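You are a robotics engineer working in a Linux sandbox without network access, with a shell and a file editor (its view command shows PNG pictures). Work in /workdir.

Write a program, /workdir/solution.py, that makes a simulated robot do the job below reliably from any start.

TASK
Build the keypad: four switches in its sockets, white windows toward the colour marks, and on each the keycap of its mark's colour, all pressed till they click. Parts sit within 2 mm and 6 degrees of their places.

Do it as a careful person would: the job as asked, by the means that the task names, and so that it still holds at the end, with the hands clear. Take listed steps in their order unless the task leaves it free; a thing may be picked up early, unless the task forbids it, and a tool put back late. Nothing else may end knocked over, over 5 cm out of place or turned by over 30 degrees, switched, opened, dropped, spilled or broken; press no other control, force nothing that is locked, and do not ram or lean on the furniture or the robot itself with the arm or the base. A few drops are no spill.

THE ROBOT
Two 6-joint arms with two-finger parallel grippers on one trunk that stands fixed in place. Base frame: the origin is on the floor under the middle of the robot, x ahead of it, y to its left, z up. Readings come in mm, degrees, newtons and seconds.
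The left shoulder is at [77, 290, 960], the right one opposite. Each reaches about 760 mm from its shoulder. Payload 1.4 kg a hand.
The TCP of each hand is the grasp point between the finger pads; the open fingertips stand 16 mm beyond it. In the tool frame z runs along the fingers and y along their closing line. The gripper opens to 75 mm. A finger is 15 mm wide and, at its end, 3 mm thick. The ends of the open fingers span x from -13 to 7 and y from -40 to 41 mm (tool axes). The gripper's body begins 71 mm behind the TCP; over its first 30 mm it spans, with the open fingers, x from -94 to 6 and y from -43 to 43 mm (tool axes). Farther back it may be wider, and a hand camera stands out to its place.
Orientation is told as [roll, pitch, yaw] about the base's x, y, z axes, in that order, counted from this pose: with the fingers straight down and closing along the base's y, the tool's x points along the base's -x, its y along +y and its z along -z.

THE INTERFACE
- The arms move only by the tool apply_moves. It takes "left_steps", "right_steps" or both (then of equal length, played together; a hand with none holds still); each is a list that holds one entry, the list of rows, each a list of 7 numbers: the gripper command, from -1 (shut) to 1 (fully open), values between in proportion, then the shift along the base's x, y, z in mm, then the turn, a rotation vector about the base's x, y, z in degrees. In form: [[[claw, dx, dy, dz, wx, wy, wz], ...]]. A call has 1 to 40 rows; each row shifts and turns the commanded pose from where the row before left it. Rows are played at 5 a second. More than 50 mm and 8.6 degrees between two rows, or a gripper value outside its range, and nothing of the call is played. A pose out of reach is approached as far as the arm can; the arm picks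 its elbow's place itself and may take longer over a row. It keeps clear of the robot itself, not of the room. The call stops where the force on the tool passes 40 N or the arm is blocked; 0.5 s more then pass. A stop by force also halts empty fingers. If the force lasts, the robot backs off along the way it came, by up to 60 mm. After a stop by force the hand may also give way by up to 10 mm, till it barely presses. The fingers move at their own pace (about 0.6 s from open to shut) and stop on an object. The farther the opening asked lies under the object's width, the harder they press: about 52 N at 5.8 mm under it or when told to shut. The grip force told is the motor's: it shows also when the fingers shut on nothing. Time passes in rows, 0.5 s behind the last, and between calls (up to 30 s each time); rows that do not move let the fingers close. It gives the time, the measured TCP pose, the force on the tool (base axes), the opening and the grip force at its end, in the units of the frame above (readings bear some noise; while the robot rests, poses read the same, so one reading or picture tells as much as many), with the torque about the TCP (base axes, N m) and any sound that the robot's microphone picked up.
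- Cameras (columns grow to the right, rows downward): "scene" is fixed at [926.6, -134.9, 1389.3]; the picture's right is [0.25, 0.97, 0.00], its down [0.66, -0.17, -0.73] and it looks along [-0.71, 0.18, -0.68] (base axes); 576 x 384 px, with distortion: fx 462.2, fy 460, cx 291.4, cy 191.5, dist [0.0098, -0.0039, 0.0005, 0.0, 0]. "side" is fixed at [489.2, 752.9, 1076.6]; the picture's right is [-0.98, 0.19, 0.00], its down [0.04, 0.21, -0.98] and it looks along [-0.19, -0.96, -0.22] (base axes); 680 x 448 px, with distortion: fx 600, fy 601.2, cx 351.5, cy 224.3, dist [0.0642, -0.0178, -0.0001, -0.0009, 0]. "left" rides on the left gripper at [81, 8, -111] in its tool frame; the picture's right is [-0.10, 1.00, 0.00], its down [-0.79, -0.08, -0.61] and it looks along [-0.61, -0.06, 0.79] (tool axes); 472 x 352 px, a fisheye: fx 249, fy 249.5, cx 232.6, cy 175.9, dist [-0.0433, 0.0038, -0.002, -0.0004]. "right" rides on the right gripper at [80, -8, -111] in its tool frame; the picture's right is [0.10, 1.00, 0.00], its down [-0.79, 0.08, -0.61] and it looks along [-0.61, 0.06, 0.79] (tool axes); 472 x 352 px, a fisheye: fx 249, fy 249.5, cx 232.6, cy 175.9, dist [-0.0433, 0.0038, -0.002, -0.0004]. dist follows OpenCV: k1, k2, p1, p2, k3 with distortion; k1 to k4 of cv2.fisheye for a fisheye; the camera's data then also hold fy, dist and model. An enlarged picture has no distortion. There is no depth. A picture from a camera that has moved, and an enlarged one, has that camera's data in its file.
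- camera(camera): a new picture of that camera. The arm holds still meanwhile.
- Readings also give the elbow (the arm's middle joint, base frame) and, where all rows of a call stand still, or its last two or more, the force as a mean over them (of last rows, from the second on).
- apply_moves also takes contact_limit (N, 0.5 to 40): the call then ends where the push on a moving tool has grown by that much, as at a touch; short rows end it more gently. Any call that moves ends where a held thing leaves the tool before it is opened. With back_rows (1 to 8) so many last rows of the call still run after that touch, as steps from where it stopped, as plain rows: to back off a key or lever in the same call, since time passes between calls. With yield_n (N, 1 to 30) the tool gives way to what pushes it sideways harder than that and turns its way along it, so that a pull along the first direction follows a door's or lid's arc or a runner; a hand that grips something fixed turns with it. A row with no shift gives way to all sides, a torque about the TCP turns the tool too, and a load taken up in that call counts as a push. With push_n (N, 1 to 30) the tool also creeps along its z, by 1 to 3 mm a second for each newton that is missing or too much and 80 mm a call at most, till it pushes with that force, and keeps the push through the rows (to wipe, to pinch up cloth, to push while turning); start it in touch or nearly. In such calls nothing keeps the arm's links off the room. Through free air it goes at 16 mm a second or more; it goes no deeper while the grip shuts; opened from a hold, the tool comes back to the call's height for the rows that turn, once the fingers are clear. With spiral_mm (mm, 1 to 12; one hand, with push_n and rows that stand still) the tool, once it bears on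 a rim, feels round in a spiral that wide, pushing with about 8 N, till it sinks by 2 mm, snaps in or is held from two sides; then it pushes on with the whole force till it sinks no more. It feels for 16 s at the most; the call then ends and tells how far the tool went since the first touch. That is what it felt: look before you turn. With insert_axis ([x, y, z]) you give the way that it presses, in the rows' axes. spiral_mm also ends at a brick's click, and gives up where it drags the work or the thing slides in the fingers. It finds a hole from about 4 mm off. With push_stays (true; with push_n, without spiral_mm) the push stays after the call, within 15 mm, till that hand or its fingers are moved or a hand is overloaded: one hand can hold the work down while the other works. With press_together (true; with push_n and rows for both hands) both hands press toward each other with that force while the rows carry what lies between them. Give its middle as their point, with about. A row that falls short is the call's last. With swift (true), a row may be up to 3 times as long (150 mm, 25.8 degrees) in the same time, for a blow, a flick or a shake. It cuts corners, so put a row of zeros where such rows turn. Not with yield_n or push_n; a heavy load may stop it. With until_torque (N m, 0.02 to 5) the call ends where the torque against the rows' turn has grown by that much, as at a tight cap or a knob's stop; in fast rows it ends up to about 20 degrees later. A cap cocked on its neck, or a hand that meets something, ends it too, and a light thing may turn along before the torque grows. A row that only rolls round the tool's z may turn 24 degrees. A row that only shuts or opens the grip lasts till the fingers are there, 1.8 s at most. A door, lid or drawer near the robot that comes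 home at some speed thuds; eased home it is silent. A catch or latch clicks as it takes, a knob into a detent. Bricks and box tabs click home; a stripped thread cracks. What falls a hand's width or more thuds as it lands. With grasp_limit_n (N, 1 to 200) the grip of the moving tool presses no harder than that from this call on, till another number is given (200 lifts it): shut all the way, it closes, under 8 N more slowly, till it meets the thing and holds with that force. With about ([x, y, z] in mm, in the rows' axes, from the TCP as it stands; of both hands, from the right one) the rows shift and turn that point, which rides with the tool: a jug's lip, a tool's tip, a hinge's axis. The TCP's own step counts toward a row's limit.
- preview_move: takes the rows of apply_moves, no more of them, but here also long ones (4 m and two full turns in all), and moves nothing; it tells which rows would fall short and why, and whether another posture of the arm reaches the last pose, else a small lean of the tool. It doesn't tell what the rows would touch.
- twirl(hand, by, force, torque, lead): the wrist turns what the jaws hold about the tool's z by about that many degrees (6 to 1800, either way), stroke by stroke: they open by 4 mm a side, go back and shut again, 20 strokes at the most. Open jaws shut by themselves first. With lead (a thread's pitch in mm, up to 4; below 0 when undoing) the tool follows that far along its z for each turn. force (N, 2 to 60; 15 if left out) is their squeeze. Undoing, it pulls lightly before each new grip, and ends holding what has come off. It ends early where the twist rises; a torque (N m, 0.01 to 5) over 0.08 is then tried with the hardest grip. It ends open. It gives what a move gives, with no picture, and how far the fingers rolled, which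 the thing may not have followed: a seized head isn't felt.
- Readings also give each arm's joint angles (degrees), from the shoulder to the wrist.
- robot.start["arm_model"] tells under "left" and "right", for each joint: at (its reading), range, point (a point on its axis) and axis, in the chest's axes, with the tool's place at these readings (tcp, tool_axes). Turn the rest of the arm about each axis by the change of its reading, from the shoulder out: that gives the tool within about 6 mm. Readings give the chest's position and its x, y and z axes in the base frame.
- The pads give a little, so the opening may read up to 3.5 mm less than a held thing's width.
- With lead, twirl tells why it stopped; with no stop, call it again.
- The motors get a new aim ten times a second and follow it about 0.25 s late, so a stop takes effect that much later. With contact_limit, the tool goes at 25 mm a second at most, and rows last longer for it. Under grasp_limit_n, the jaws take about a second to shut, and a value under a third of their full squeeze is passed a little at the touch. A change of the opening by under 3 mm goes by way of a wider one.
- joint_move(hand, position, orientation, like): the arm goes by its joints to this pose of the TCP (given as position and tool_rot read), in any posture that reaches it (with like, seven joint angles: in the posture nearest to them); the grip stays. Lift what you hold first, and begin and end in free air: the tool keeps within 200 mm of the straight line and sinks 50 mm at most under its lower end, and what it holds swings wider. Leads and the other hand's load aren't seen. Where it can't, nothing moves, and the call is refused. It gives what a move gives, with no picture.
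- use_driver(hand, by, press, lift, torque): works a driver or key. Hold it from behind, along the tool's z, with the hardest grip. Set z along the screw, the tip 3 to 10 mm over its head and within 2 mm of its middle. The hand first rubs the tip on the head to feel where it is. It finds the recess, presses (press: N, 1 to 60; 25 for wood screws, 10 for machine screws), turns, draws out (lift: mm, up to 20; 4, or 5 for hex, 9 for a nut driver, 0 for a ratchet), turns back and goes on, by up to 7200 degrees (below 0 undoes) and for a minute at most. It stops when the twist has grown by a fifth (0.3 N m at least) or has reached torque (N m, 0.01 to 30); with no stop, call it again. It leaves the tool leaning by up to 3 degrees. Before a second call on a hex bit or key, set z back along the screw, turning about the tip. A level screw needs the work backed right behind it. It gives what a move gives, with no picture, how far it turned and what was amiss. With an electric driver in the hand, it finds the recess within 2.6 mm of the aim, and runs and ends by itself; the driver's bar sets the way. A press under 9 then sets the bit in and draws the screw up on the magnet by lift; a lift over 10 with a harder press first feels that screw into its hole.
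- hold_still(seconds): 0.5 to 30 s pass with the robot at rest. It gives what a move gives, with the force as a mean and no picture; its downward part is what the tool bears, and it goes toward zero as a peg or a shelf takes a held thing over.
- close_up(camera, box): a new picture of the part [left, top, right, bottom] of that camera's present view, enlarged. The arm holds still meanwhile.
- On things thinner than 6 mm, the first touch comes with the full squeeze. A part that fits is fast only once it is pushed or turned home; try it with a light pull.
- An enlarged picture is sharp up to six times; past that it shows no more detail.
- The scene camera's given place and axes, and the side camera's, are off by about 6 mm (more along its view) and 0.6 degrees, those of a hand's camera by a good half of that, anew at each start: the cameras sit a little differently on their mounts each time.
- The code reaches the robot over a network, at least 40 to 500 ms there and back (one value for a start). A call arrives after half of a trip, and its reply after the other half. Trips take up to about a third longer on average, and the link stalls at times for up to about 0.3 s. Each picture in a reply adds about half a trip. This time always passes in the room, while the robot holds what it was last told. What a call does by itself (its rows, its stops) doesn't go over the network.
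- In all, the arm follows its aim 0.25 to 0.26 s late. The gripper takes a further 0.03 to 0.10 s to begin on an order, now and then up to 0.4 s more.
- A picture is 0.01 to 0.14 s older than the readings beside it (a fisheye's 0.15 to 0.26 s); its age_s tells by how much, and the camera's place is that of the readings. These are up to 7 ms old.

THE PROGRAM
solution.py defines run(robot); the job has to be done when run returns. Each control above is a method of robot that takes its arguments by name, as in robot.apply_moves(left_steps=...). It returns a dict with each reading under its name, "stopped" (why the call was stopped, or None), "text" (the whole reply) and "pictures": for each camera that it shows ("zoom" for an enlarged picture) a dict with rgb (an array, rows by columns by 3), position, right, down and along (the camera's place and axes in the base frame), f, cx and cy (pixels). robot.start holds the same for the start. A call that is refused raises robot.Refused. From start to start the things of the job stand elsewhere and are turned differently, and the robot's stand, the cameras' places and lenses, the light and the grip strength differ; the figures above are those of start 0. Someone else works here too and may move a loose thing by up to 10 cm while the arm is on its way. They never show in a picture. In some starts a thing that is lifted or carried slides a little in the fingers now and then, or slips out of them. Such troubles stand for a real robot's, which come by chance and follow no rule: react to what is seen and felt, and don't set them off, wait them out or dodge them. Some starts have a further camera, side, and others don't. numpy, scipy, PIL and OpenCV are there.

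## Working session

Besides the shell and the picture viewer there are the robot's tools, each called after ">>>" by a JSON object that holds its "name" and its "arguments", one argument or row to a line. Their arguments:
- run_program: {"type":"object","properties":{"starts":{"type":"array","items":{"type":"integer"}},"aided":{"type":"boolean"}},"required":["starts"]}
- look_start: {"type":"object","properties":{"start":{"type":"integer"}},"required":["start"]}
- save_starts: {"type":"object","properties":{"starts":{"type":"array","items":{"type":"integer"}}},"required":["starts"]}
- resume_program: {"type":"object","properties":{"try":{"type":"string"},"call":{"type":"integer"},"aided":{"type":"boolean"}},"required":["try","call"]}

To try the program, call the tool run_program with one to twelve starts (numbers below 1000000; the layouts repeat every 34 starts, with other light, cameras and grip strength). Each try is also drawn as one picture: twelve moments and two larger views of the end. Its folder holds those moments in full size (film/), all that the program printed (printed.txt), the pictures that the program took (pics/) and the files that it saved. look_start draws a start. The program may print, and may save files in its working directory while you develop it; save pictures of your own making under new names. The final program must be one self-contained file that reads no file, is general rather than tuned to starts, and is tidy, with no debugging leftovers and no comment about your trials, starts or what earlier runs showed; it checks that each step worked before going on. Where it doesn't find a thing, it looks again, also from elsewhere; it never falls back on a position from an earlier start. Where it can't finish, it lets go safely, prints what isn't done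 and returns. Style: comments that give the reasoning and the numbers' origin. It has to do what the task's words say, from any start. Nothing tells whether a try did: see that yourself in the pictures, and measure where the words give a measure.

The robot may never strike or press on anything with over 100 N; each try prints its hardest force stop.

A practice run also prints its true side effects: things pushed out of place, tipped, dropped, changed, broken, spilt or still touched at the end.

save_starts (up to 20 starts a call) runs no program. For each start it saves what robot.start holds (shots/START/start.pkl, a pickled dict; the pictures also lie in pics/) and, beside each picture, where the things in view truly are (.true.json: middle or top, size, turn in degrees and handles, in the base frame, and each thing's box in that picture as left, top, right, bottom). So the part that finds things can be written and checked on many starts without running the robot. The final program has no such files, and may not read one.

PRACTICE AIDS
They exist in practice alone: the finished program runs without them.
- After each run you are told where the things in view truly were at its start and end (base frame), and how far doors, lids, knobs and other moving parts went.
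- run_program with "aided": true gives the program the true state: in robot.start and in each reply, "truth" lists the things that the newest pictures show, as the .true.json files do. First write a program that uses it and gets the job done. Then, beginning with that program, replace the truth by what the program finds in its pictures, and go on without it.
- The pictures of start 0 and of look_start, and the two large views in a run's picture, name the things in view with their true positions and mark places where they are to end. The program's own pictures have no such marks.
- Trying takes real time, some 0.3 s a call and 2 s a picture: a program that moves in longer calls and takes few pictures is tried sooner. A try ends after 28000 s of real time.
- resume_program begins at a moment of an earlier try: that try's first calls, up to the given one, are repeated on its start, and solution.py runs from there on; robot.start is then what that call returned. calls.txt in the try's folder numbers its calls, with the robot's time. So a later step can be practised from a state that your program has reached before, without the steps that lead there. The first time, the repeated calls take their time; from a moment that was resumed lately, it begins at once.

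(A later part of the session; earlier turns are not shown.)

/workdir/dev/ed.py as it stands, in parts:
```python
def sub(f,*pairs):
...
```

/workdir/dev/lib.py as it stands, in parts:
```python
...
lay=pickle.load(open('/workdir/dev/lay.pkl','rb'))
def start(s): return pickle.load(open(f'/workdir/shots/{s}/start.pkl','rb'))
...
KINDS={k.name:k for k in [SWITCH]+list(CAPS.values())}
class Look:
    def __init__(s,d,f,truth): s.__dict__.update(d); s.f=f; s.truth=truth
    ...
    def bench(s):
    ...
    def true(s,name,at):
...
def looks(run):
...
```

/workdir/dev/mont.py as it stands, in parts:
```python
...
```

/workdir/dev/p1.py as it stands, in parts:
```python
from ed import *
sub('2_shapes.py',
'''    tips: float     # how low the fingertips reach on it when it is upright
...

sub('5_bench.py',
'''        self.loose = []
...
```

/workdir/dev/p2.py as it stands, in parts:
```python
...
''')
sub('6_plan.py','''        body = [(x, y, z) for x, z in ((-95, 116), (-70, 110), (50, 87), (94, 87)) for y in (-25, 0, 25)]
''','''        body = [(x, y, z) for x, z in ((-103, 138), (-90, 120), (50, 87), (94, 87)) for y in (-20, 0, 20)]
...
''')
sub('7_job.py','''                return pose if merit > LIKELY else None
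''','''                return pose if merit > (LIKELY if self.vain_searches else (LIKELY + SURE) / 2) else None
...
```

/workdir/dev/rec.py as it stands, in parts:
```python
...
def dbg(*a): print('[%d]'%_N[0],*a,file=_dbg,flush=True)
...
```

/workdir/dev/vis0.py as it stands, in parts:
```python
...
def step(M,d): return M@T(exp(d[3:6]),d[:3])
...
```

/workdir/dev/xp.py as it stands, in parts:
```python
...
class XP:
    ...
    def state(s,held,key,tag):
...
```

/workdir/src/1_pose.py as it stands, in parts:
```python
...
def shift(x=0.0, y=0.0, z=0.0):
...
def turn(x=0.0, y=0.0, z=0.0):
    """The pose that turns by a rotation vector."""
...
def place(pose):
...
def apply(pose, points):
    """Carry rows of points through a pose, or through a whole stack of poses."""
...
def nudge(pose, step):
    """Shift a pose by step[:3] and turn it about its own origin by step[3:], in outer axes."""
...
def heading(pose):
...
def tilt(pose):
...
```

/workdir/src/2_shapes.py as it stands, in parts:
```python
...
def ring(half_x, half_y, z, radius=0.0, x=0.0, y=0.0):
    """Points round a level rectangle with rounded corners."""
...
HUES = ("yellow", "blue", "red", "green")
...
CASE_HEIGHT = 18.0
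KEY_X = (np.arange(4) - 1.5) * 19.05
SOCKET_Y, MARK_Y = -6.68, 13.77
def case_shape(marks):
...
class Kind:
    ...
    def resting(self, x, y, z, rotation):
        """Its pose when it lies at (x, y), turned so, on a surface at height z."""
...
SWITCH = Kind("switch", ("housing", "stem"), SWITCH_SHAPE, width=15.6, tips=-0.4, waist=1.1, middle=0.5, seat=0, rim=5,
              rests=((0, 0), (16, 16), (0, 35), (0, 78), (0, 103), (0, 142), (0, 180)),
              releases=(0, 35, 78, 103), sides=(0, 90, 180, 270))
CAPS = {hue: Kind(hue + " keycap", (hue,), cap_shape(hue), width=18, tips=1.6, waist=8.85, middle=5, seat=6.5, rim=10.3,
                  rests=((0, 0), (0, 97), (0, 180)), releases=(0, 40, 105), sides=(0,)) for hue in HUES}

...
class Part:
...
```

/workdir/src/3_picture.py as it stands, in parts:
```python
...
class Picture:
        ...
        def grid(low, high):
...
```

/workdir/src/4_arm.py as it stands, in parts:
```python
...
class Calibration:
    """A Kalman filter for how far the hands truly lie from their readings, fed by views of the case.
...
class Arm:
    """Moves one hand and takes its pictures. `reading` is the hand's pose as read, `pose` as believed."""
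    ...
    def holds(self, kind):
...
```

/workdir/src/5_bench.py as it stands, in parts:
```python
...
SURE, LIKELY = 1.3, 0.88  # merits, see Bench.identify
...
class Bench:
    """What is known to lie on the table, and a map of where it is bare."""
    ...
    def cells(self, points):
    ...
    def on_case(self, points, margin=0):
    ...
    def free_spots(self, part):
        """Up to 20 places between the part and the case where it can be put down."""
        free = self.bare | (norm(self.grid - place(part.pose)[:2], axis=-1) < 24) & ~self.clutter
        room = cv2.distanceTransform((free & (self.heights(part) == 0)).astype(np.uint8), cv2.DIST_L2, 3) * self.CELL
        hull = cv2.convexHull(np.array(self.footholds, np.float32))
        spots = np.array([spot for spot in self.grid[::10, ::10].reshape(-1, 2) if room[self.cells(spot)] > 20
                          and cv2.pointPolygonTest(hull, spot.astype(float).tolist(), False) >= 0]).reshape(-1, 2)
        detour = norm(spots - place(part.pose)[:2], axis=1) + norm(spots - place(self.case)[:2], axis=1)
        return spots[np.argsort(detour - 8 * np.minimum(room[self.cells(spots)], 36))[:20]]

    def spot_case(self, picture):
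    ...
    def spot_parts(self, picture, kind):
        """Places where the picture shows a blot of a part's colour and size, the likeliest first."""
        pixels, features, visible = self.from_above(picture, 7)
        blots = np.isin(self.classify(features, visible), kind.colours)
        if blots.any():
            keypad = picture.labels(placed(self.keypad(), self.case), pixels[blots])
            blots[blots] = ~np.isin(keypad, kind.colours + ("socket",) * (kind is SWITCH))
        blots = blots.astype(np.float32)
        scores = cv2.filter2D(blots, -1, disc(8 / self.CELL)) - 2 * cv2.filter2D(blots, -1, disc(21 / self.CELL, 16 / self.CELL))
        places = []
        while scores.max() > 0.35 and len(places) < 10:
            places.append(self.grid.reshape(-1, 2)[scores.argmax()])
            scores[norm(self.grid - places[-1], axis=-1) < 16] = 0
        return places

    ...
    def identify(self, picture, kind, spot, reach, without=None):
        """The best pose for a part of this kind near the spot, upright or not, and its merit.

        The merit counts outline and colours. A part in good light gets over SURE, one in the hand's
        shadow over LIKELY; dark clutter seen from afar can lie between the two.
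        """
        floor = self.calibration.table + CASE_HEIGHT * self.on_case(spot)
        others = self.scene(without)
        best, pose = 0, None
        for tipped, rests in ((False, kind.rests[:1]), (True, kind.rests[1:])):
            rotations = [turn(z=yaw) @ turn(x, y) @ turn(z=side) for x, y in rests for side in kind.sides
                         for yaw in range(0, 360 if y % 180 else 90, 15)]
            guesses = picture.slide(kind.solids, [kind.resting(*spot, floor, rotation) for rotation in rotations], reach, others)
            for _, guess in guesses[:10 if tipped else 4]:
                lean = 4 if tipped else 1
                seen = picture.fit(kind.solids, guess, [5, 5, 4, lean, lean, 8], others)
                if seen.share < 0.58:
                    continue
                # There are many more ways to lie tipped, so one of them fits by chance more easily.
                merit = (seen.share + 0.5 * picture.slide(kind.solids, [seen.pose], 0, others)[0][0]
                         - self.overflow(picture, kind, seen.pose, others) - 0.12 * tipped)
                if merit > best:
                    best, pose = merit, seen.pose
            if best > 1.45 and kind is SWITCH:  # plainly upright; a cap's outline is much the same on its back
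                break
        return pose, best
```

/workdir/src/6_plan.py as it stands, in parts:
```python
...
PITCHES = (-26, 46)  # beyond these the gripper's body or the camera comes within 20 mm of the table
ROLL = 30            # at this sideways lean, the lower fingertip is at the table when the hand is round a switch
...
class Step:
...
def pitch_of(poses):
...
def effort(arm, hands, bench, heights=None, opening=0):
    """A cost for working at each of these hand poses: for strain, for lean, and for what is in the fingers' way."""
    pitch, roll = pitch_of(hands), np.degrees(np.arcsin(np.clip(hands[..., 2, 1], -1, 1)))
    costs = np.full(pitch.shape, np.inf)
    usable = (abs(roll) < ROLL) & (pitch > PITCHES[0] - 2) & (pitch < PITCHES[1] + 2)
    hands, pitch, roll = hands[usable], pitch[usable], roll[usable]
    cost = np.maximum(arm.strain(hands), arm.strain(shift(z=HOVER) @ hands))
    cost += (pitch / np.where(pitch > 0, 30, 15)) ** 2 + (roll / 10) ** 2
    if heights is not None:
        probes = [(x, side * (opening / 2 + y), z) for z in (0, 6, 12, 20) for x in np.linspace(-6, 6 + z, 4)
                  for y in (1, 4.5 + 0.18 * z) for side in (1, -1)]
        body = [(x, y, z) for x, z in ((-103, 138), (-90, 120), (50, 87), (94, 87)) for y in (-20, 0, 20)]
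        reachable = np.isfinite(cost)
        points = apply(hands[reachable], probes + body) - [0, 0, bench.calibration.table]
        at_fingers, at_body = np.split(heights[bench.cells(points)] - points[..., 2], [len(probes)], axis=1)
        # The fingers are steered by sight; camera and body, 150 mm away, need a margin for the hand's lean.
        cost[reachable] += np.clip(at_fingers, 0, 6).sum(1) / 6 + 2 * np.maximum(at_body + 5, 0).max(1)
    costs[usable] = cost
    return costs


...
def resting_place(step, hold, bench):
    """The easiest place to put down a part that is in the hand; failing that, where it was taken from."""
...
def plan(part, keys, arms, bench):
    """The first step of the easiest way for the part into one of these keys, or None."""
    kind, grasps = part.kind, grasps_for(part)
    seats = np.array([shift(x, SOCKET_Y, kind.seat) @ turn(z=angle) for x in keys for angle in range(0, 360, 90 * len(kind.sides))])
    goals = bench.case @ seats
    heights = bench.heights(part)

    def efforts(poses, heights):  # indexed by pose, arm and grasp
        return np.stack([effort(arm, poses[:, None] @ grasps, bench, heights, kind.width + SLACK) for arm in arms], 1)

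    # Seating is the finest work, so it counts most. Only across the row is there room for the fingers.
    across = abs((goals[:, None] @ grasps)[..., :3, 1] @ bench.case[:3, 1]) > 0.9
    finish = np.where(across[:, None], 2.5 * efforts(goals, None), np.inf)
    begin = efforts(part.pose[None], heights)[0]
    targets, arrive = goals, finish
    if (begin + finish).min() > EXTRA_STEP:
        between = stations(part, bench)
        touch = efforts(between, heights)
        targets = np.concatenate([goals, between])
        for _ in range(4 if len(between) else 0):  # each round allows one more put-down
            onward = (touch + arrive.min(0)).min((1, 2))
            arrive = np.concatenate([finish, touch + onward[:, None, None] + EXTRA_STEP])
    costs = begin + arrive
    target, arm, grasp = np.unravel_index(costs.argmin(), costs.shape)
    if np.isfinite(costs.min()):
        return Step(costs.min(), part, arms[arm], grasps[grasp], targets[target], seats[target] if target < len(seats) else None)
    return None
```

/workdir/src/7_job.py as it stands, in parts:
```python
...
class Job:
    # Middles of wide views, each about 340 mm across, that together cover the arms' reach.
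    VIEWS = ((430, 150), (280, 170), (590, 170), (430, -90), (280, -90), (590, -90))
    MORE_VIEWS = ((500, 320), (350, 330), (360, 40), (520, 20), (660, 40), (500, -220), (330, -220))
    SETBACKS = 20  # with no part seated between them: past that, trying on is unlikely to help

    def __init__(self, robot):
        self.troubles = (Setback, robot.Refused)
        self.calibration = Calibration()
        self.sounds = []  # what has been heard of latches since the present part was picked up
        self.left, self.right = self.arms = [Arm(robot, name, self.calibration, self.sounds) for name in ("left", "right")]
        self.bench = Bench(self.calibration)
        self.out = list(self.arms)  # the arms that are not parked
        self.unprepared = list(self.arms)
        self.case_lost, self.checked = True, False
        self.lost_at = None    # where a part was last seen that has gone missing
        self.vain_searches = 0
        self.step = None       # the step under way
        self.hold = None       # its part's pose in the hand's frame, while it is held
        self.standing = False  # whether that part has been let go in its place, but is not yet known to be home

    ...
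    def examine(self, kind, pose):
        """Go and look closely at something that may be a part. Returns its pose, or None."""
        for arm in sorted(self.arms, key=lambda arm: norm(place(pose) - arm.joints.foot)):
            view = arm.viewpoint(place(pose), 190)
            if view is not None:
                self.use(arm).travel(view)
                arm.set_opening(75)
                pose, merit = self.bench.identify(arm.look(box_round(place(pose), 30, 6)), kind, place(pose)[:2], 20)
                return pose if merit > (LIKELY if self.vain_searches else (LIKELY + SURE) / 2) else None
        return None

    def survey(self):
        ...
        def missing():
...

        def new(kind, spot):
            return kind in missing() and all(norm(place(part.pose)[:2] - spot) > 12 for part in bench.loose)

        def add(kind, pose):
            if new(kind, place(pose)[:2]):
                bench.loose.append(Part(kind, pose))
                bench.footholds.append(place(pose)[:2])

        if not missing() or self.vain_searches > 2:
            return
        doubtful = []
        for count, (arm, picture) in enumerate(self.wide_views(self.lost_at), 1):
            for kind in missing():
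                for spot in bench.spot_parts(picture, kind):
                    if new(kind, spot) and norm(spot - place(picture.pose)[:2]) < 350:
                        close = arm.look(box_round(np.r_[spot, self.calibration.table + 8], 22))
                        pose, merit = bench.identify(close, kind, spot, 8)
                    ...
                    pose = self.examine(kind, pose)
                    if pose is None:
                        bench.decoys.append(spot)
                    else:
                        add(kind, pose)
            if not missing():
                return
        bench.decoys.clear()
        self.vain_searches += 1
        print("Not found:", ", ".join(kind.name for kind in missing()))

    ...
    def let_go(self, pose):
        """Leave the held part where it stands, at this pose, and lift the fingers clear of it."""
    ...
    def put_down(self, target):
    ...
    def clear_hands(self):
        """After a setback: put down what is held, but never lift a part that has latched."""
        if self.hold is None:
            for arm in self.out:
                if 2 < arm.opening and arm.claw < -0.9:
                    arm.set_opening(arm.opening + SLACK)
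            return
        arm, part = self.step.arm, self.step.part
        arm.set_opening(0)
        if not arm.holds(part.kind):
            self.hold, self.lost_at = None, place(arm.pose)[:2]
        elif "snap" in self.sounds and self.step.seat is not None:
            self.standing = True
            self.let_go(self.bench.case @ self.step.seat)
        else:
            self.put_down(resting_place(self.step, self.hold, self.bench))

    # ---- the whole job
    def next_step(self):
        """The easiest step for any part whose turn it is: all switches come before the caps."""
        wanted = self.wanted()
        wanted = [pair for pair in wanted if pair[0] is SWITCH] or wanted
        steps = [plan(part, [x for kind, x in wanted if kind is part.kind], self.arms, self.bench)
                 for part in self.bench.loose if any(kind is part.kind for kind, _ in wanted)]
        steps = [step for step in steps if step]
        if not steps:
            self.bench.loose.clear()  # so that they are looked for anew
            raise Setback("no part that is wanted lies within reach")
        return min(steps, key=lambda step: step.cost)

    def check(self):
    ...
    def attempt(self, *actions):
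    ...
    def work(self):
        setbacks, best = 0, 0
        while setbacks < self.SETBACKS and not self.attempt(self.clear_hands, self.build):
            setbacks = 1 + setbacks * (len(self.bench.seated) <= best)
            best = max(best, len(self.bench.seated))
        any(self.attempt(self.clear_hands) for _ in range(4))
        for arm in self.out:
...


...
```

```bash
cd /workdir/dev; cat dv.py; cat ov.py; cat rc.py; cat sm.py; echo ----; grep -n "DROP\|SETBACK" ../runs/027_start70/dbg.txt | head -30; echo; grep -n "DROP\|SETBACK" ../runs/027_start77/dbg.txt | head -30
```

```text
"""dv.py run name x y a b : identify lines near (x,y) within calls a..b"""
import sys,re
run,name,x,y,a,b=sys.argv[1:]; x,y,a,b=map(float,(x,y,a,b))
for l in open(f'/workdir/runs/{run}/dbg.txt'):
    m=re.match(r'\[(\d+)\] (identify|EXAMINE) (switch|\w+ keycap) \(?(\S+) (\S+)',l)
    if m and a<=int(m[1])<=b and name in m[3] and abs(float(m[4])-x)<35 and abs(float(m[5])-y)<35: print(l[:120].rstrip())
"""ov.py [cN] [sN] run:pat,pat ... : montage of overlays"""
import sys,glob,cv2,os
from mont import mont
a=sys.argv[1:]; cols=5; size=360
if a[0].startswith('c'): cols=int(a[0][1:]); a=a[1:]
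if a[0].startswith('s'): size=int(a[0][1:]); a=a[1:]
F=[]
for x in a:
    r,ps=x.split(':'); r=r.replace('/','_start')
    for p in ps.split(','):
        n=p.rstrip('abcdefghijklmnopqrstuvwxyz'); F+=sorted(glob.glob('/workdir/runs/%s/o%s_%s*.jpg'%(r,n.zfill(3),p[len(n):])))
mont([cv2.imread(f)[:,:,::-1] for f in F],min(cols,len(F)),size,labels=[f.split('start')[-1].replace('/o',':')[:-4] for f in F])
"""rc.py run a b : list of calls"""
import sys,glob,pickle,numpy as np
np.set_printoptions(precision=1,suppress=True,linewidth=170)
R=pickle.load(open(glob.glob('/workdir/runs/%s*'%sys.argv[1])[0]+'/rec.pkl','rb'))
last={}
for i,(n,k,r) in enumerate(R['calls'],1):
    if n=='apply_moves':
        h='left' if 'left_steps' in k else 'right'; rows=np.array(k[h+'_steps'][0]); p=np.r_[r[h+'_position'],r[h+'_tool_rot']]
        if int(sys.argv[2])<=i<=int(sys.argv[3]): print(i,h[0],len(rows),'claw %.2f'%rows[-1,0],rows[:,1:4].sum(0),'->',(p-last.get(h,p))[:3],p,'F',np.array(r[h+'_ft_force']),'op',r[h+'_opening'],r.get('heard') or '',r['stopped'] or '')
        last[h]=p
"""sm.py run: summary of traced runs"""
import sys,glob,re,pickle,numpy as np
for d in sorted(glob.glob('/workdir/runs/%s*'%sys.argv[1]),key=lambda d:(d.split('/')[-1][:3],int(d.split('start')[-1]))):
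    T=open(d+'/dbg.txt').read().splitlines(); s=''; 
    for l in T:
        if ' STEP ' in l: s+=' '+l.split()[2][0].upper()+('t' if ' table ' in l else '')+('r' if ' right ' in l else ''); n=0
        elif ' held ' in l and re.search(r'at \S+ \S+ (\S+)',l) and l.split('| at ')[1].count(' ')>3 and s and 't' not in s.split()[-1]:
            z=float(l.split('| at ')[1].split()[2])
            if z<(6 if s.split()[-1][0]=='S' else 4.8) : s+='.'
        elif 'SETBACK' in l: s+='!'
        elif 'SEATED' in l: s+='+'
    print(d.split('/')[-1],s,'|',T[-1].split('END')[-1],'ids %d'%sum('identify' in l for l in T))
    G={}
    for l in T:
        if re.search('SETBACK|STOP|Traceback|Error',l) or 'HEARD' in l and 'snap' not in l:
            n,m=l.split('] ',1); m=re.sub(r' -?[\d.]+$','',m).replace('SETBACK ','').replace('the ','')[:90]; G.setdefault(m,[]).append(n[1:])
    for m,n in G.items(): print('     ',m,','.join(n[:8]),'x%d'%len(n) if len(n)>8 else '')
----
48:[102] DROP switch 1.0 (440 45 791.2 h143 t0) [([382.0, 62.0, 759.0], 0), ([632.0, 55.0, 759.0], 0), ([446.0, 41.0, 772.0], 21), ([442.0, 139.0, 758.0], 142)]
49:[102] SETBACK practice drop 0.83
197:[384] SETBACK the switch is not where it was 0.49
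318:[621] DROP switch 1.0 (487 9 793.3 h143 t0) [([382.0, 62.0, 759.0], 0), ([632.0, 55.0, 759.0], 0), ([486.0, 47.0, 758.0], 103), ([442.0, 139.0, 758.0], 142)]
319:[621] SETBACK practice drop 0.83
634:[1233] SETBACK the switch is not where it was 0.16
844:[1661] SETBACK no part that is wanted lies within reach 0.74
845:[1661] SETBACK no part that is wanted lies within reach 0.74
846:[1661] SETBACK no part that is wanted lies within reach 0.74
847:[1661] SETBACK no part that is wanted lies within reach 0.74
848:[1661] SETBACK no part that is wanted lies within reach 0.74
849:[1661] SETBACK no part that is wanted lies within reach 0.74
850:[1661] SETBACK no part that is wanted lies within reach 0.74
851:[1661] SETBACK no part that is wanted lies within reach 0.74
852:[1661] SETBACK no part that is wanted lies within reach 0.74
853:[1661] SETBACK no part that is wanted lies within reach 0.74
854:[1661] SETBACK no part that is wanted lies within reach 0.74
855:[1661] SETBACK no part that is wanted lies within reach 0.74
856:[1661] SETBACK no part that is wanted lies within reach 0.74
857:[1661] SETBACK no part that is wanted lies within reach 0.74
858:[1661] SETBACK no part that is wanted lies within reach 0.74
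859:[1661] SETBACK no part that is wanted lies within reach 0.74
860:[1661] SETBACK no part that is wanted lies within reach 0.74
861:[1661] SETBACK no part that is wanted lies within reach 0.74
862:[1661] SETBACK no part that is wanted lies within reach 0.74
863:[1661] SETBACK no part that is wanted lies within reach 0.74

31:[80] DROP switch 0.6 (467 36 798.5 h108 t1) [([342.0, -21.0, 759.0], 0), ([394.0, -129.0, 759.0], 0), ([392.0, -72.0, 759.0], 0), ([461.0, 60.0, 758.0], 103)]
32:[80] SETBACK practice drop 0.83
56:[133] DROP switch 0.3 (428 -30 803.1 h129 t2) [([337.0, -27.0, 758.0], 31), ([394.0, -129.0, 759.0], 0), ([348.0, -6.0, 758.0], 77), ([461.0, 60.0, 758.0], 103)]
57:[133] SETBACK practice drop 0.84
101:[237] SETBACK the switch lies otherwise than it did 0.27
139:[336] SETBACK the switch lies otherwise than it did 0.92
146:[350] SETBACK the switch has shifted in the fingers too far to be seated 0.83
152:[371] SETBACK the switch is not where it was 0.11
240:[596] DROP red keycap 1.0 (521 57 797.8 h10 t0) [([531.0, 66.0, 777.0], 37)]
241:[596] SETBACK practice drop 0.79
445:[1259] SETBACK no part that is wanted lies within reach 0.98
446:[1259] SETBACK no part that is wanted lies within reach 0.98
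447:[1259] SETBACK no part that is wanted lies within reach 0.98
448:[1259] SETBACK no part that is wanted lies within reach 0.98
449:[1259] SETBACK no part that is wanted lies within reach 0.98
450:[1259] SETBACK no part that is wanted lies within reach 0.98
451:[1259] SETBACK no part that is wanted lies within reach 0.98
452:[1259] SETBACK no part that is wanted lies within reach 0.98
453:[1259] SETBACK no part that is wanted lies within reach 0.98
454:[1259] SETBACK no part that is wanted lies within reach 0.98
455:[1259] SETBACK no part that is wanted lies within reach 0.98
456:[1259] SETBACK no part that is wanted lies within reach 0.98
457:[1259] SETBACK no part that is wanted lies within reach 0.98
458:[1259] SETBACK no part that is wanted lies within reach 0.98
459:[1259] SETBACK no part that is wanted lies within reach 0.98
460:[1259] SETBACK no part that is wanted lies within reach 0.98
461:[1259] SETBACK no part that is wanted lies within reach 0.98
462:[1259] SETBACK no part that is wanted lies within reach 0.98
463:[1259] SETBACK no part that is wanted lies within reach 0.98
464:[1259] SETBACK no part that is wanted lies within reach 0.98
```

```bash
cd /workdir/dev; python3 dv.py 027_start70 switch 486 47 621 1661 | head -30; echo; python3 dv.py 027_start77 red 550 83 596 1260 | head -30; cat rec.py
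```

```text
[630] identify switch 484.0 52.0 False 0.34 merit 0.00
[637] identify switch 502.0 30.0 False 0.27 merit 0.00
[650] identify switch 496.0 32.0 False 0.28 merit 0.00
[652] identify switch 476.0 52.0 (478 51 754.9 h-55 t102) 0.77 merit 0.61
[660] identify switch 506.0 32.0 False 0.26 merit 0.00
[671] identify switch 490.0 48.0 False 0.20 merit 0.00
[681] identify switch 464.0 72.0 False 0.14 merit 0.00
[688] identify switch 484.0 52.0 (482 49 754.5 h45 t141) 0.83 merit 0.62
[694] identify switch 484.0 52.0 False 0.18 merit 0.00
[734] identify switch 484.0 52.0 False 0.13 merit 0.00
[744] identify switch 488.0 48.0 False 0.00 merit 0.00
[748] identify switch 514.0 22.0 False 0.48 merit 0.00
[777] identify switch 506.0 28.0 False 0.15 merit 0.00
[778] identify switch 480.0 50.0 (479 50 755.6 h-57 t103) 0.66 merit 0.43
[785] identify switch 482.0 52.0 (480 50 754.0 h35 t103) 0.70 merit 0.67
[796] identify switch 506.0 28.0 False 0.21 merit 0.00
[797] identify switch 460.0 62.0 False 0.24 merit 0.00
[808] identify switch 484.0 54.0 False 0.26 merit 0.00
[817] identify switch 488.0 58.0 False 0.41 merit 0.00
[827] identify switch 486.0 50.0 False 0.21 merit 0.00
[837] identify switch 486.0 50.0 False 0.49 merit 0.00
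[847] identify switch 502.0 32.0 False 0.05 merit 0.00
[867] identify switch 458.0 74.0 False 0.27 merit 0.00
[876] identify switch 486.0 52.0 (483 50 756.3 h137 t141) 0.61 merit 0.64
[879] identify switch 514.0 28.0 False 0.27 merit 0.00
[893] identify switch 486.0 50.0 (487 52 749.7 h44 t141) 0.76 merit 0.74
[936] identify switch 482.0 54.0 (481 52 756.1 h45 t142) 0.72 merit 0.49
[945] identify switch 502.0 28.0 False 0.22 merit 0.00
[958] identify switch 502.0 26.0 False 0.34 merit 0.00
[962] identify switch 476.0 52.0 (477 51 755.2 h-55 t102) 0.74 merit 0.49

[602] identify red keycap 542.0 58.0 (544 58 750.9 h7 t0) 0.60 merit 0.86
[609] identify red keycap 548.0 56.0 (549 57 757.9 h-169 t176) 0.65 merit 0.68
[620] identify red keycap 540.0 54.0 (542 56 758.8 h-172 t179) 0.60 merit 0.90
[627] identify red keycap 541.8 56.0 False 0.42 merit 0.00
[627] EXAMINE red keycap (542 56 758.8 h-172 t179) False
[634] identify red keycap 546.0 78.0 (544 84 750.4 h17 t0) 0.68 merit 0.66
[643] identify red keycap 542.0 82.0 (543 81 758.0 h-85 t177) 0.68 merit 0.72
[650] identify red keycap 546.0 66.0 (538 66 760.8 h169 t97) 0.87 merit 1.07
[670] identify red keycap 552.0 64.0 (553 65 756.0 h-170 t178) 0.82 merit 1.01
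[677] identify red keycap 538.0 82.0 (539 83 758.8 h-173 t179) 0.67 merit 0.83
[684] identify red keycap 544.0 68.0 (544 71 750.7 h-163 t97) 0.69 merit 0.84
[709] identify red keycap 552.0 60.0 (553 58 747.4 h3 t0) 0.73 merit 0.86
[714] identify red keycap 542.0 60.0 (545 64 763.3 h-23 t98) 0.66 merit 0.99
[725] identify red keycap 538.0 84.0 (541 84 758.0 h-173 t180) 0.71 merit 0.76
[740] identify red keycap 534.0 50.0 False 0.42 merit 0.00
[770] identify red keycap 548.0 70.0 (549 72 757.7 h-175 t177) 0.60 merit 0.65
[780] identify red keycap 546.0 72.0 (548 69 759.0 h58 t97) 0.67 merit 0.59
[828] identify red keycap 542.0 58.0 (544 59 750.9 h7 t0) 0.65 merit 0.93
[835] identify red keycap 546.0 58.0 (547 58 758.8 h-169 t176) 0.67 merit 0.70
[845] identify red keycap 544.2 58.6 (545 59 760.0 h-166 t172) 0.62 merit 0.67
[845] EXAMINE red keycap (544 59 750.9 h7 t0) False
[850] identify red keycap 540.0 52.0 (539 56 755.4 h-148 t99) 0.71 merit 1.04
[860] identify red keycap 546.0 80.0 (545 85 750.0 h17 t0) 0.65 merit 0.68
[869] identify red keycap 538.0 86.0 (541 84 758.2 h14 t96) 0.62 merit 0.46
[876] identify red keycap 544.0 64.0 (536 64 760.8 h167 t97) 0.92 merit 1.09
[896] identify red keycap 550.0 64.0 (550 65 749.8 h8 t0) 0.75 merit 1.02
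[903] identify red keycap 534.0 86.0 (532 86 755.2 h-159 t96) 0.58 merit 0.36
[910] identify red keycap 546.0 70.0 (544 72 751.7 h-172 t98) 0.69 merit 0.86
[935] identify red keycap 552.0 62.0 (554 61 748.1 h3 t0) 0.71 merit 0.83
[940] identify red keycap 542.0 58.0 (540 61 755.6 h-171 t97) 0.71 merit 1.04
# ---- development wrapper (never part of the final program)
import pickle, time, traceback
np.set_printoptions(precision=2,suppress=True,linewidth=170)
_dbg=open('dbg.txt','w'); _N=[0]
def dbg(*a): print('[%d]'%_N[0],*a,file=_dbg,flush=True)
def _strip(r):
    r=dict(r); r['pictures']={k:{a:b for a,b in p.items() if a!='rgb'} for k,p in (r.get('pictures') or {}).items()}; return r
class Rec:
    def __init__(s,robot): s._r=robot; s.start=robot.start; s.Refused=robot.Refused; s.calls=[]
    def __getattr__(s,n):
        def call(**k):
            r=getattr(s._r,n)(**k); _N[0]+=1; s.calls.append((n,k,_strip(r)))
            if r.get('stopped'): dbg('STOP',r['stopped'])
            if r.get('heard'): dbg('HEARD',r['heard'])
            return r
        return call
    def save(s): pickle.dump(dict(start=s.start,calls=s.calls),open('rec.pkl','wb'))
def overlay(p,items,tag='',others=()):
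    im=np.clip(p.image*[170,125,110],0,255).astype(np.uint8)
    for i,(solids,pose) in enumerate(items):
        oth=[q for j,(a,b) in enumerate(items) if j!=i for q in placed(a,b)]+list(others)
        P,N,F=p.outline(solids,pose,oth)
        if not len(P): continue
        uv=p.project(P); off,w=p.edges(uv,N,F,2)
        for u,r,ww in zip(uv,off,w): cv2.circle(im,tuple(np.round(u).astype(int)),0,(0,255,255) if abs(r)<1.2 and ww>.15 else (255,0,255),-1)
    cv2.imwrite('o%03d_%s.jpg'%(_N[0],tag),im[:,:,::-1],[1,92])
```

```bash
cd /workdir/dev; python3 ov.py c4 s330 027/70:630id,652id,688id,785id,876id,893id 027/77:602id,620id,634id,650id,670id,896id
```

```text
(no output)
```

View /workdir/v/m.png

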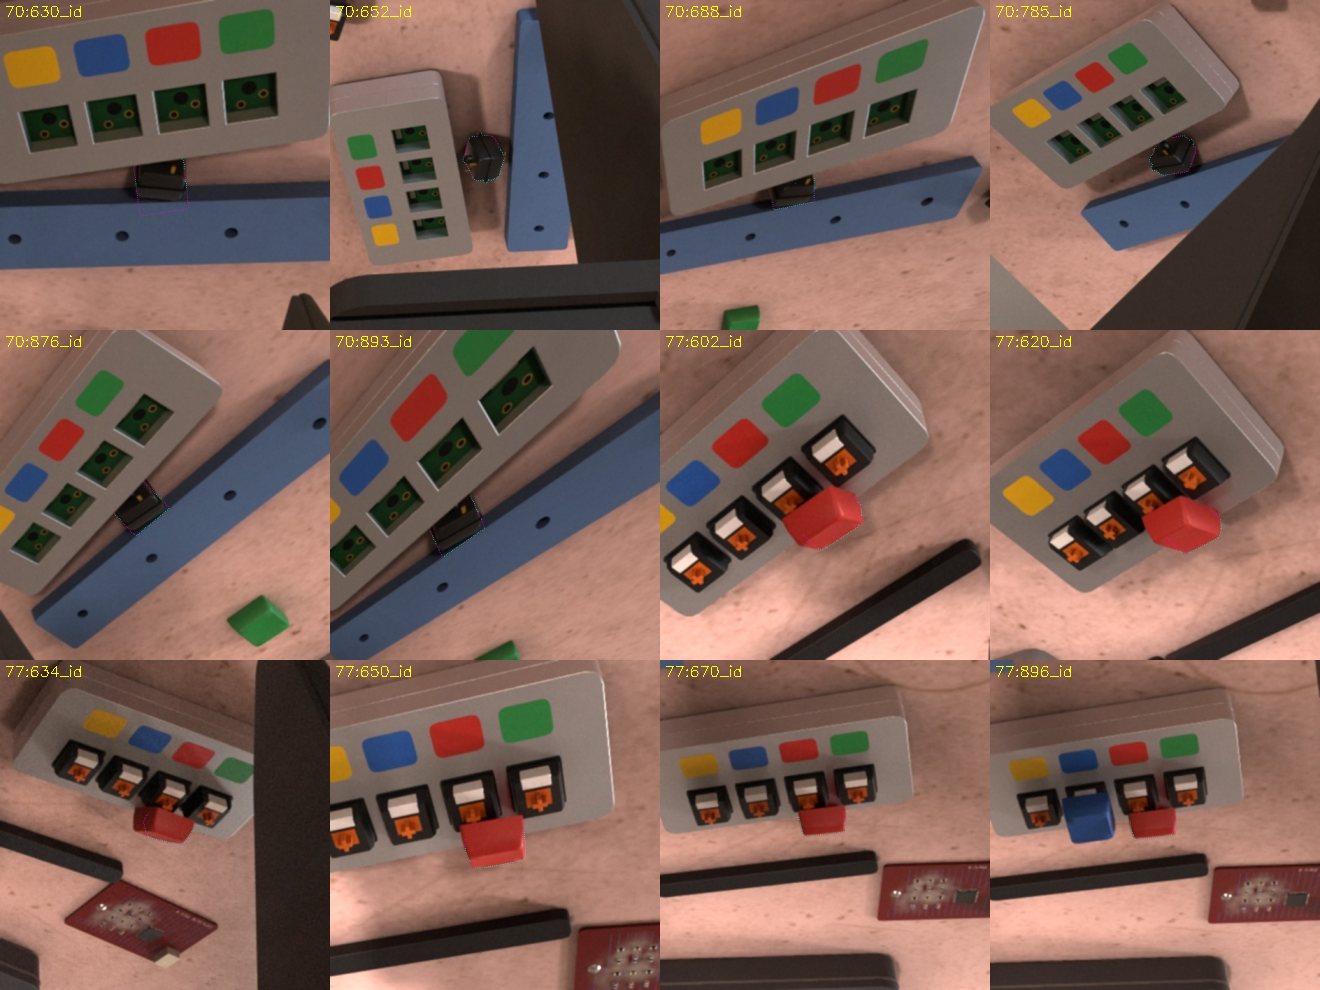

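```bash
cd /workdir/dev; cat ed.py; cat > t.py <<'E'
import glob,re,numpy as np
for pat in ('025','026','027'):
    D={'switch':[],'cap':[]}
    for d in glob.glob('/workdir/runs/%s*'%pat):
        T=open(d+'/dbg.txt').read().splitlines(); g=False
        for l in T:
            if ' STEP ' in l: k='switch' if l.split()[2]=='switch' else 'cap'; up=' t0)' in l.split('pitch')[0] or ' t1)' in l.split('pitch')[0]; g=None
            elif ' grip ' in l and g is None: g=True
            elif ' held ' in l and g:
                g=False
                if up: D[k].append([float(x) for x in l.split('held')[1].split('|')[0].split()])
    for k,v in D.items():
        v=np.array(v); print(pat,k,len(v),'dz>1: %d'%(v[:,3]>1).sum(),'|d|>1.2: %d'%(np.linalg.norm(v[:,1:4],axis=1)>1.2).sum(),np.round(np.sort(v[:,3])[-6:],1))
E
python3 t.py
```

```text
def sub(f,*pairs):
    f=f if '/' in f else '/workdir/src/'+f
    t=open(f).read()
    for a,b in zip(pairs[::2],pairs[1::2]):
        assert t.count(a)==1,(f,a,t.count(a)); t=t.replace(a,b)
    open(f,'w').write(t)
def between(f,a,b,new):
    f=f if '/' in f else '/workdir/src/'+f
    t=open(f).read(); i=t.index(a); j=t.index(b,i) if b else len(t); open(f,'w').write(t[:i]+new+t[j:])
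025 switch 39 dz>1: 2 |d|>1.2: 6 [0.4 0.4 0.9 1.  1.2 1.8]
025 cap 34 dz>1: 0 |d|>1.2: 1 [0.6 0.6 0.7 0.8 0.8 1. ]
026 switch 47 dz>1: 8 |d|>1.2: 9 [1.7 1.9 2.  2.1 2.6 2.8]
026 cap 32 dz>1: 0 |d|>1.2: 1 [0.4 0.4 0.5 0.6 0.7 0.9]
027 switch 20 dz>1: 3 |d|>1.2: 4 [0.7 0.7 0.8 1.3 1.4 1.7]
027 cap 14 dz>1: 0 |d|>1.2: 2 [0.1 0.2 0.4 0.5 0.7 0.9]
```

```bash
cd /workdir/dev; cat > t.py <<'E'
from ed import *
sub('7_job.py',
"""    SETBACKS = 20  # with no part seated between them: past that, trying on is unlikely to help
""","""    # Past these, trying on is unlikely to help.
    SETBACKS = 20  # with no part seated between them
    IMPASSES = 4   # times that no part can be had
""",
"""        self.vain_searches = 0
""","""        self.search_put_off = False
        self.impasses = 0
""",
"(LIKELY if self.vain_searches else","(LIKELY if self.impasses else",
"""        def new(kind, spot):
            return kind in missing() and all(norm(place(part.pose)[:2] - spot) > 12 for part in bench.loose)
""","""        def new(kind, spot):
            return kind in missing() and all(norm(place(part.pose)[:2] - spot) > 12 for part in bench.loose if part.kind is kind)
""",
"if not missing() or self.vain_searches > 2:","if not missing() or self.search_put_off:",
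"        self.vain_searches += 1\n","        self.search_put_off = True  # till the parts that were found are out of the way\n",
"""            self.bench.loose.clear()  # so that they are looked for anew
""","""            self.bench.loose.clear()  # so that they are looked for anew
            self.search_put_off = False
            self.impasses += 1
""",
"while setbacks < self.SETBACKS and not self.attempt(","while setbacks < self.SETBACKS and self.impasses < self.IMPASSES and not self.attempt(",
"""        if not arm.holds(part.kind):
            self.hold, self.lost_at = None, place(arm.pose)[:2]
        elif "snap" in self.sounds and self.step.seat is not None:
            self.standing = True
            self.let_go(self.bench.case @ self.step.seat)
        else:
            self.put_down(resting_place(self.step, self.hold, self.bench))
""","""        over_seat = self.step.seat is not None and self.bench.on_case(place(arm.pose))
        if over_seat and ("snap" in self.sounds or not arm.holds(part.kind)):  # latched, or it may have dropped in
            self.standing = True
            self.let_go(self.bench.case @ self.step.seat)
        elif arm.holds(part.kind):
            self.put_down(resting_place(self.step, self.hold, self.bench))
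        else:
            self.hold, self.lost_at = None, place(arm.pose)[:2]
""")
sub('5_bench.py',
"""            places.append(self.grid.reshape(-1, 2)[scores.argmax()])
            scores[norm(self.grid - places[-1], axis=-1) < 16] = 0
""","""            spot = self.grid.reshape(-1, 2)[scores.argmax()]
            scores[norm(self.grid - spot, axis=-1) < 16] = 0
            # What lies on top of the case is met sooner along the same line of sight.
            sight = place(picture.pose) - [*spot, self.calibration.table + 7]
            nearer = spot + sight[:2] * CASE_HEIGHT / sight[2]
            places.append(nearer if self.on_case(nearer) else spot)
""",
"""        floor = self.calibration.table + CASE_HEIGHT * self.on_case(spot)
""","""        floor = self.calibration.table + CASE_HEIGHT * self.on_case(spot)
        leaning = ((0, 20), (0, 40)) if self.on_case(spot) else ()  # against a switch, or into a socket
""",
"(True, kind.rests[1:])):","(True, kind.rests[1:] + leaning)):")
sub('6_plan.py',"(pitch > PITCHES[0] - 2) & (pitch < PITCHES[1] + 2)","(pitch > PITCHES[0] - 5) & (pitch < PITCHES[1] + 5)")
E
python3 t.py; cat > t.py <<'E'
from lib import *
for run,ns,name in (('027_start77',(602,620,634,650,670,896),'red keycap'),):
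    L=looks(run)
    for n in ns:
        l=L[n]; b=l.bench(); p=l.pic; k=KINDS[name]
        sp=b.spot_parts(p,k)
        for s in sp[:1]:
            pose,m=b.identify(p,k,s,8); print(n,s,pose is not None and (place(pose),tilt(pose)),'%.2f'%m,l.true(name,np.r_[s,770])['centre'])
E
python3 t.py; cat ps.py
```

```text
602 [530.9   61.91] (array([528.78,  63.25, 771.66]), np.float64(35.15165581043018)) 1.47 [531.0, 66.0, 777.0]
620 [531.19  65.83] (array([530.64,  66.69, 771.62]), np.float64(35.7538171329267)) 1.56 [531.0, 66.0, 777.0]
634 [532.57  66.1 ] (array([528.91,  64.63, 771.41]), np.float64(35.65824288101357)) 1.44 [531.0, 66.0, 777.0]
650 [533.1   64.79] (array([531.06,  65.4 , 770.74]), np.float64(34.68037126063634)) 1.47 [531.0, 66.0, 777.0]
670 [532.32  63.59] (array([531.89,  64.04, 768.38]), np.float64(40.648093940552876)) 1.45 [531.0, 66.0, 777.0]
896 [532.36  63.59] (array([530.03,  63.06, 769.61]), np.float64(41.46005330894847)) 1.27 [531.0, 66.0, 777.0]
from lib import *
def sim(s,verbose=False):
    S=start(s); cal=Calibration(); cal.state[:42]=0
    j=Job.__new__(Job); j.calibration=cal; j.arms=[Arm.__new__(Arm),Arm.__new__(Arm)]
    for a,n in zip(j.arms,('left','right')): a.__init__(type('R',(),{'start':S}),n,cal,[])
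    b=j.bench=Bench(cal); b.bare[:]=True; b.marks=list(HUES); b.case_solids=case_shape(HUES)
    for t in lay[s]:
        if 'yaw' not in t: continue
        M=shift(*t['centre'][:2],750)@turn(z=t['yaw']+180)
        if t['name']=='keypad case': b.case=shift(z=18)@M; b.footholds+=list(apply(b.case,ring(45,20,0))[:,:2])
        elif t['name']=='key switch': b.loose.append(Part(SWITCH,shift(z=8.2)@M)); b.footholds.append(place(M)[:2])
        elif 'keycap' in t['name']: b.loose.append(Part(KINDS[t['name']],M)); b.footholds.append(place(M)[:2])
        else:
            l=(b.grid-place(M)[:2])@M[:2,:2]; m=(abs(l)<np.array(t['size'][:2])/2).all(-1); b.bare[m]=False; b.clutter[m]=True
    o=[]
    while j.wanted() and len(o)<25:
        try: st=j.next_step()
        except Setback: o.append('FAIL'); break
        b.loose.remove(st.part); H=st.target@st.grasp; m=min(st.arm.joints.margin(H),st.arm.joints.margin(shift(z=HOVER)@H))
        if st.seat is None: b.loose.append(Part(st.part.kind,st.target)); o.append('t')
        else: b.seated.append(Part(st.part.kind,st.seat)); o.append('%s%.0f/%.0f'%(st.arm.name[0],pitch_of(H),m))
    return o
if __name__=='__main__':
    from multiprocessing import Pool
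    with Pool(2) as P:
        for s,o in enumerate(P.map(sim,range(34))): print(s,' '.join(o))
```

```bash
cd /workdir/dev; cat > t.py <<'E'
from lib import *
import ps
def setup(s):
    S=start(s); cal=Calibration(); cal.state[:42]=0
    j=Job.__new__(Job); j.calibration=cal; j.arms=[Arm.__new__(Arm),Arm.__new__(Arm)]; j.impasses=0
    for a,n in zip(j.arms,('left','right')): a.__init__(type('R',(),{'start':S}),n,cal,[])
    b=j.bench=Bench(cal); b.bare[:]=True; b.marks=list(HUES); b.case_solids=case_shape(HUES)
    for t in lay[s]:
        if 'yaw' not in t: continue
        M=shift(*t['centre'][:2],750)@turn(z=t['yaw']+180)
        if t['name']=='keypad case': b.case=shift(z=18)@M; b.footholds+=list(apply(b.case,ring(45,20,0))[:,:2])
        elif t['name']=='key switch': b.footholds.append(place(M)[:2])
        elif 'keycap' in t['name']: b.loose.append(Part(KINDS[t['name']],M)); b.footholds.append(place(M)[:2])
        else:
            l=(b.grid-place(M)[:2])@M[:2,:2]; m=(abs(l)<np.array(t['size'][:2])/2).all(-1); b.bare[m]=False; b.clutter[m]=True
    b.seated=[Part(SWITCH,shift(x,SOCKET_Y,0)) for x in KEY_X]
    return j,b
for s in (0,5,9,13,20,27):
    j,b=setup(s); p=b.loose[0]; b.loose=[p]; p.pose=p.kind.resting(*place(p.pose)[:2],750,turn(z=heading(p.pose))@turn(y=179)); o=[place(p.pose)[:2]]
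    for _ in range(6):
        st=plan(p,[KEY_X[0]],j.arms,b)
        if st is None: o.append('FAIL'); break
        o.append('%s %.0f>%.0f t%.0f c%.0f'%(st.arm.name[0],pitch_of(p.pose@st.grasp),pitch_of(st.target@st.grasp),tilt(st.target),st.cost))
        if st.seat is not None: break
        T=st.target
        ax=np.cross([0,0,1],T[:3,2]); t=tilt(T); to=97 if t>60 else 0
        p.pose=nudge(T,np.r_[0,0,0,ax/max(norm(ax),1e-9)*(to-t)])
    print(s,*o,sep=' | ')
E
python3 t.py
```

```text
0 | [542.  68.] | FAIL
5 | [506.  82.] | FAIL
9 | [349. -63.] | l -24>50 t105 c26 | r 47>-10 t40 c12 | l 30>30 t0 c3
13 | [486. 215.] | FAIL
20 | [ 453. -151.] | r 49>-25 t105 c23 | l 47>-10 t40 c11 | l 0>0 t0 c0
27 | [348. 184.] | l -24>50 t105 c23 | l -12>45 t40 c11 | r 15>15 t0 c1
```

```bash
cd /workdir/dev; cp t.py up.py; python3 - <<'E'
from ed import *
sub('5_bench.py',
"""        return spots[np.argsort(detour - 8 * np.minimum(room[self.cells(spots)], 36))[:20]]
""","""        spots = spots[np.argsort(detour - 8 * np.minimum(room[self.cells(spots)], 36))]
        # Righting a part takes leans of the hand that are possible only here and there, so it gets a wider choice.
        return spots[::1 + len(spots) // 20] if tilt(part.pose) > 120 else spots[:20]
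""")
E
sed -i 's/for s in (0,5,9,13,20,27)/for s in range(0,34,2)/' up.py; time python3 up.py
```

```text
0 | [542.  68.] | FAIL
2 | [559. 111.] | FAIL
4 | [536. 205.] | l 49>-25 t105 c26 | l -12>45 t40 c13 | r 25>25 t0 c3
6 | [340. 111.] | l -24>50 t105 c24 | l -12>45 t40 c12 | r 10>10 t0 c1
8 | [360.  54.] | FAIL
10 | [245.  93.] | FAIL
12 | [469. 164.] | FAIL
14 | [ 373. -143.] | r -24>50 t105 c23 | l -12>45 t40 c11 | l 0>0 t0 c0
16 | [586.  98.] | l 44>-30 t105 c24 | l -12>45 t40 c11 | l 20>20 t0 c2
18 | [581. -24.] | l 44>-30 t105 c24 | l -12>45 t40 c11 | l 0>0 t0 c0
20 | [ 453. -151.] | r 49>-25 t105 c23 | r -12>45 t40 c11 | l 0>0 t0 c0
22 | [414. 253.] | l 49>-25 t105 c24 | l -12>45 t40 c12 | l 20>20 t0 c2
24 | [512. -63.] | l 44>-30 t105 c25 | l -12>45 t40 c12 | l 15>15 t0 c1
26 | [300.  33.] | l -24>50 t105 c23 | l -12>45 t40 c11 | r -0>0 t0 c0
28 | [322. 134.] | l -24>50 t105 c23 | l -12>45 t40 c11 | r -0>0 t0 c0
30 | [541.  90.] | r 44>-30 t105 c25 | l 47>-10 t40 c11 | l 0>0 t0 c0
32 | [423. 118.] | l 49>-25 t105 c24 | l -12>45 t40 c12 | l 20>20 t0 c2
real	0m7.680s
user	0m7.424s
sys	0m0.432s
```

```bash
cd /workdir/dev; python3 - <<'E'
from ed import *
sub('5_bench.py',
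"""        spots = spots[np.argsort(detour - 8 * np.minimum(room[self.cells(spots)], 36))]
        # Righting a part takes leans of the hand that are possible only here and there, so it gets a wider choice.
        return spots[::1 + len(spots) // 20] if tilt(part.pose) > 120 else spots[:20]
""","""        return spots[np.argsort(detour - 8 * np.minimum(room[self.cells(spots)], 36))[:20]]
""")
sub('2_shapes.py',"releases=(0, 40, 105)","releases=(0, 40, 105, 180)","releases=(0, 35, 78, 103)","releases=(0, 35, 78, 103, 142)")
sub('6_plan.py',"""    across = abs((goals[:, None] @ grasps)[..., :3, 1] @ bench.case[:3, 1]) > 0.9
    finish = np.where(across[:, None], 2.5 * efforts(goals, None), np.inf)
""","""    hands = goals[:, None] @ grasps
    apt = (abs(hands[..., :3, 1] @ bench.case[:3, 1]) > 0.9) & (pitch_of(hands) > PITCHES[0]) & (pitch_of(hands) < PITCHES[1])
    finish = np.where(apt[:, None], 2.5 * efforts(goals, None), np.inf)
""")
E
sed -i 's/to=97 if t>60 else 0/to=179 if t>150 else 97 if t>60 else 0/' up.py; time python3 up.py
```

```text
0 | [542.  68.] | l 20>20 t180 c30 | r -25>50 t105 c23 | l -12>45 t40 c11 | r 0>0 t0 c0
2 | [559. 111.] | l 20>20 t180 c31 | l -25>50 t105 c24 | l -12>45 t40 c12 | l 20>20 t0 c2
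4 | [536. 205.] | l 49>-25 t105 c26 | l -12>45 t40 c13 | r 20>20 t0 c2
6 | [340. 111.] | l -24>50 t105 c24 | l -12>45 t40 c12 | r 10>10 t0 c1
8 | [360.  54.] | l 1>0 t180 c29 | l -25>50 t105 c23 | l -12>45 t40 c11 | r -0>0 t0 c0
10 | [245.  93.] | l -16>-15 t180 c32 | l -25>50 t105 c23 | l -12>45 t40 c11 | l 0>0 t0 c0
12 | [469. 164.] | l 1>0 t180 c29 | l -25>50 t105 c23 | r 47>-10 t40 c11 | l 0>0 t0 c0
14 | [ 373. -143.] | r -24>50 t105 c23 | l -12>45 t40 c11 | l 0>0 t0 c0
16 | [586.  98.] | l 44>-30 t105 c24 | l -12>45 t40 c11 | l 20>20 t0 c2
18 | [581. -24.] | l 44>-30 t105 c24 | l -12>45 t40 c11 | l 0>0 t0 c0
20 | [ 453. -151.] | r 49>-25 t105 c23 | l 47>-10 t40 c11 | l 0>0 t0 c0
22 | [414. 253.] | l 49>-25 t105 c24 | l -12>45 t40 c12 | l 20>20 t0 c2
24 | [512. -63.] | l 44>-30 t105 c25 | l -12>45 t40 c12 | l 15>15 t0 c1
26 | [300.  33.] | l -24>50 t105 c23 | l -12>45 t40 c11 | r -0>0 t0 c0
28 | [322. 134.] | l -24>50 t105 c23 | l -12>45 t40 c11 | r -0>0 t0 c0
30 | [541.  90.] | r 44>-30 t105 c25 | l 47>-10 t40 c11 | l 0>0 t0 c0
32 | [423. 118.] | l 49>-25 t105 c24 | l -12>45 t40 c12 | l 20>20 t0 c2
real	0m13.197s
user	0m12.355s
sys	0m1.001s
```

```bash
cd /workdir/dev; python3 - <<'E'
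from ed import *
sub('6_plan.py',"    usable = (abs(roll) < ROLL) & (pitch > PITCHES[0] - 5) & (pitch < PITCHES[1] + 5)\n",
"    # A cap on its back must be turned by 75 degrees in one go, so the limits are stretched a little.\n    usable = (abs(roll) < ROLL) & (pitch > PITCHES[0] - 5) & (pitch < PITCHES[1] + 5)\n")
E
sed -i 's/j.calibration=cal;/j.calibration=cal; j.impasses=0;/' ps.py; python3 ps.py | awk '{print $1, NF-1, /FAIL/?"FAIL":""}' | tr '\n' ';'; python3 build.py rec.py trace.py
```

```text
0 9 ;1 11 ;2 9 ;3 9 ;4 9 ;5 9 ;6 11 ;7 9 ;8 11 ;9 9 ;10 8 ;11 9 ;12 8 ;13 11 ;14 11 ;15 10 ;16 9 ;17 9 ;18 11 ;19 11 ;20 8 ;21 9 ;22 11 ;23 9 ;24 8 ;25 10 ;26 8 ;27 9 ;28 10 ;29 10 ;30 9 ;31 9 ;32 9 ;33 10 ;1660 lines
```

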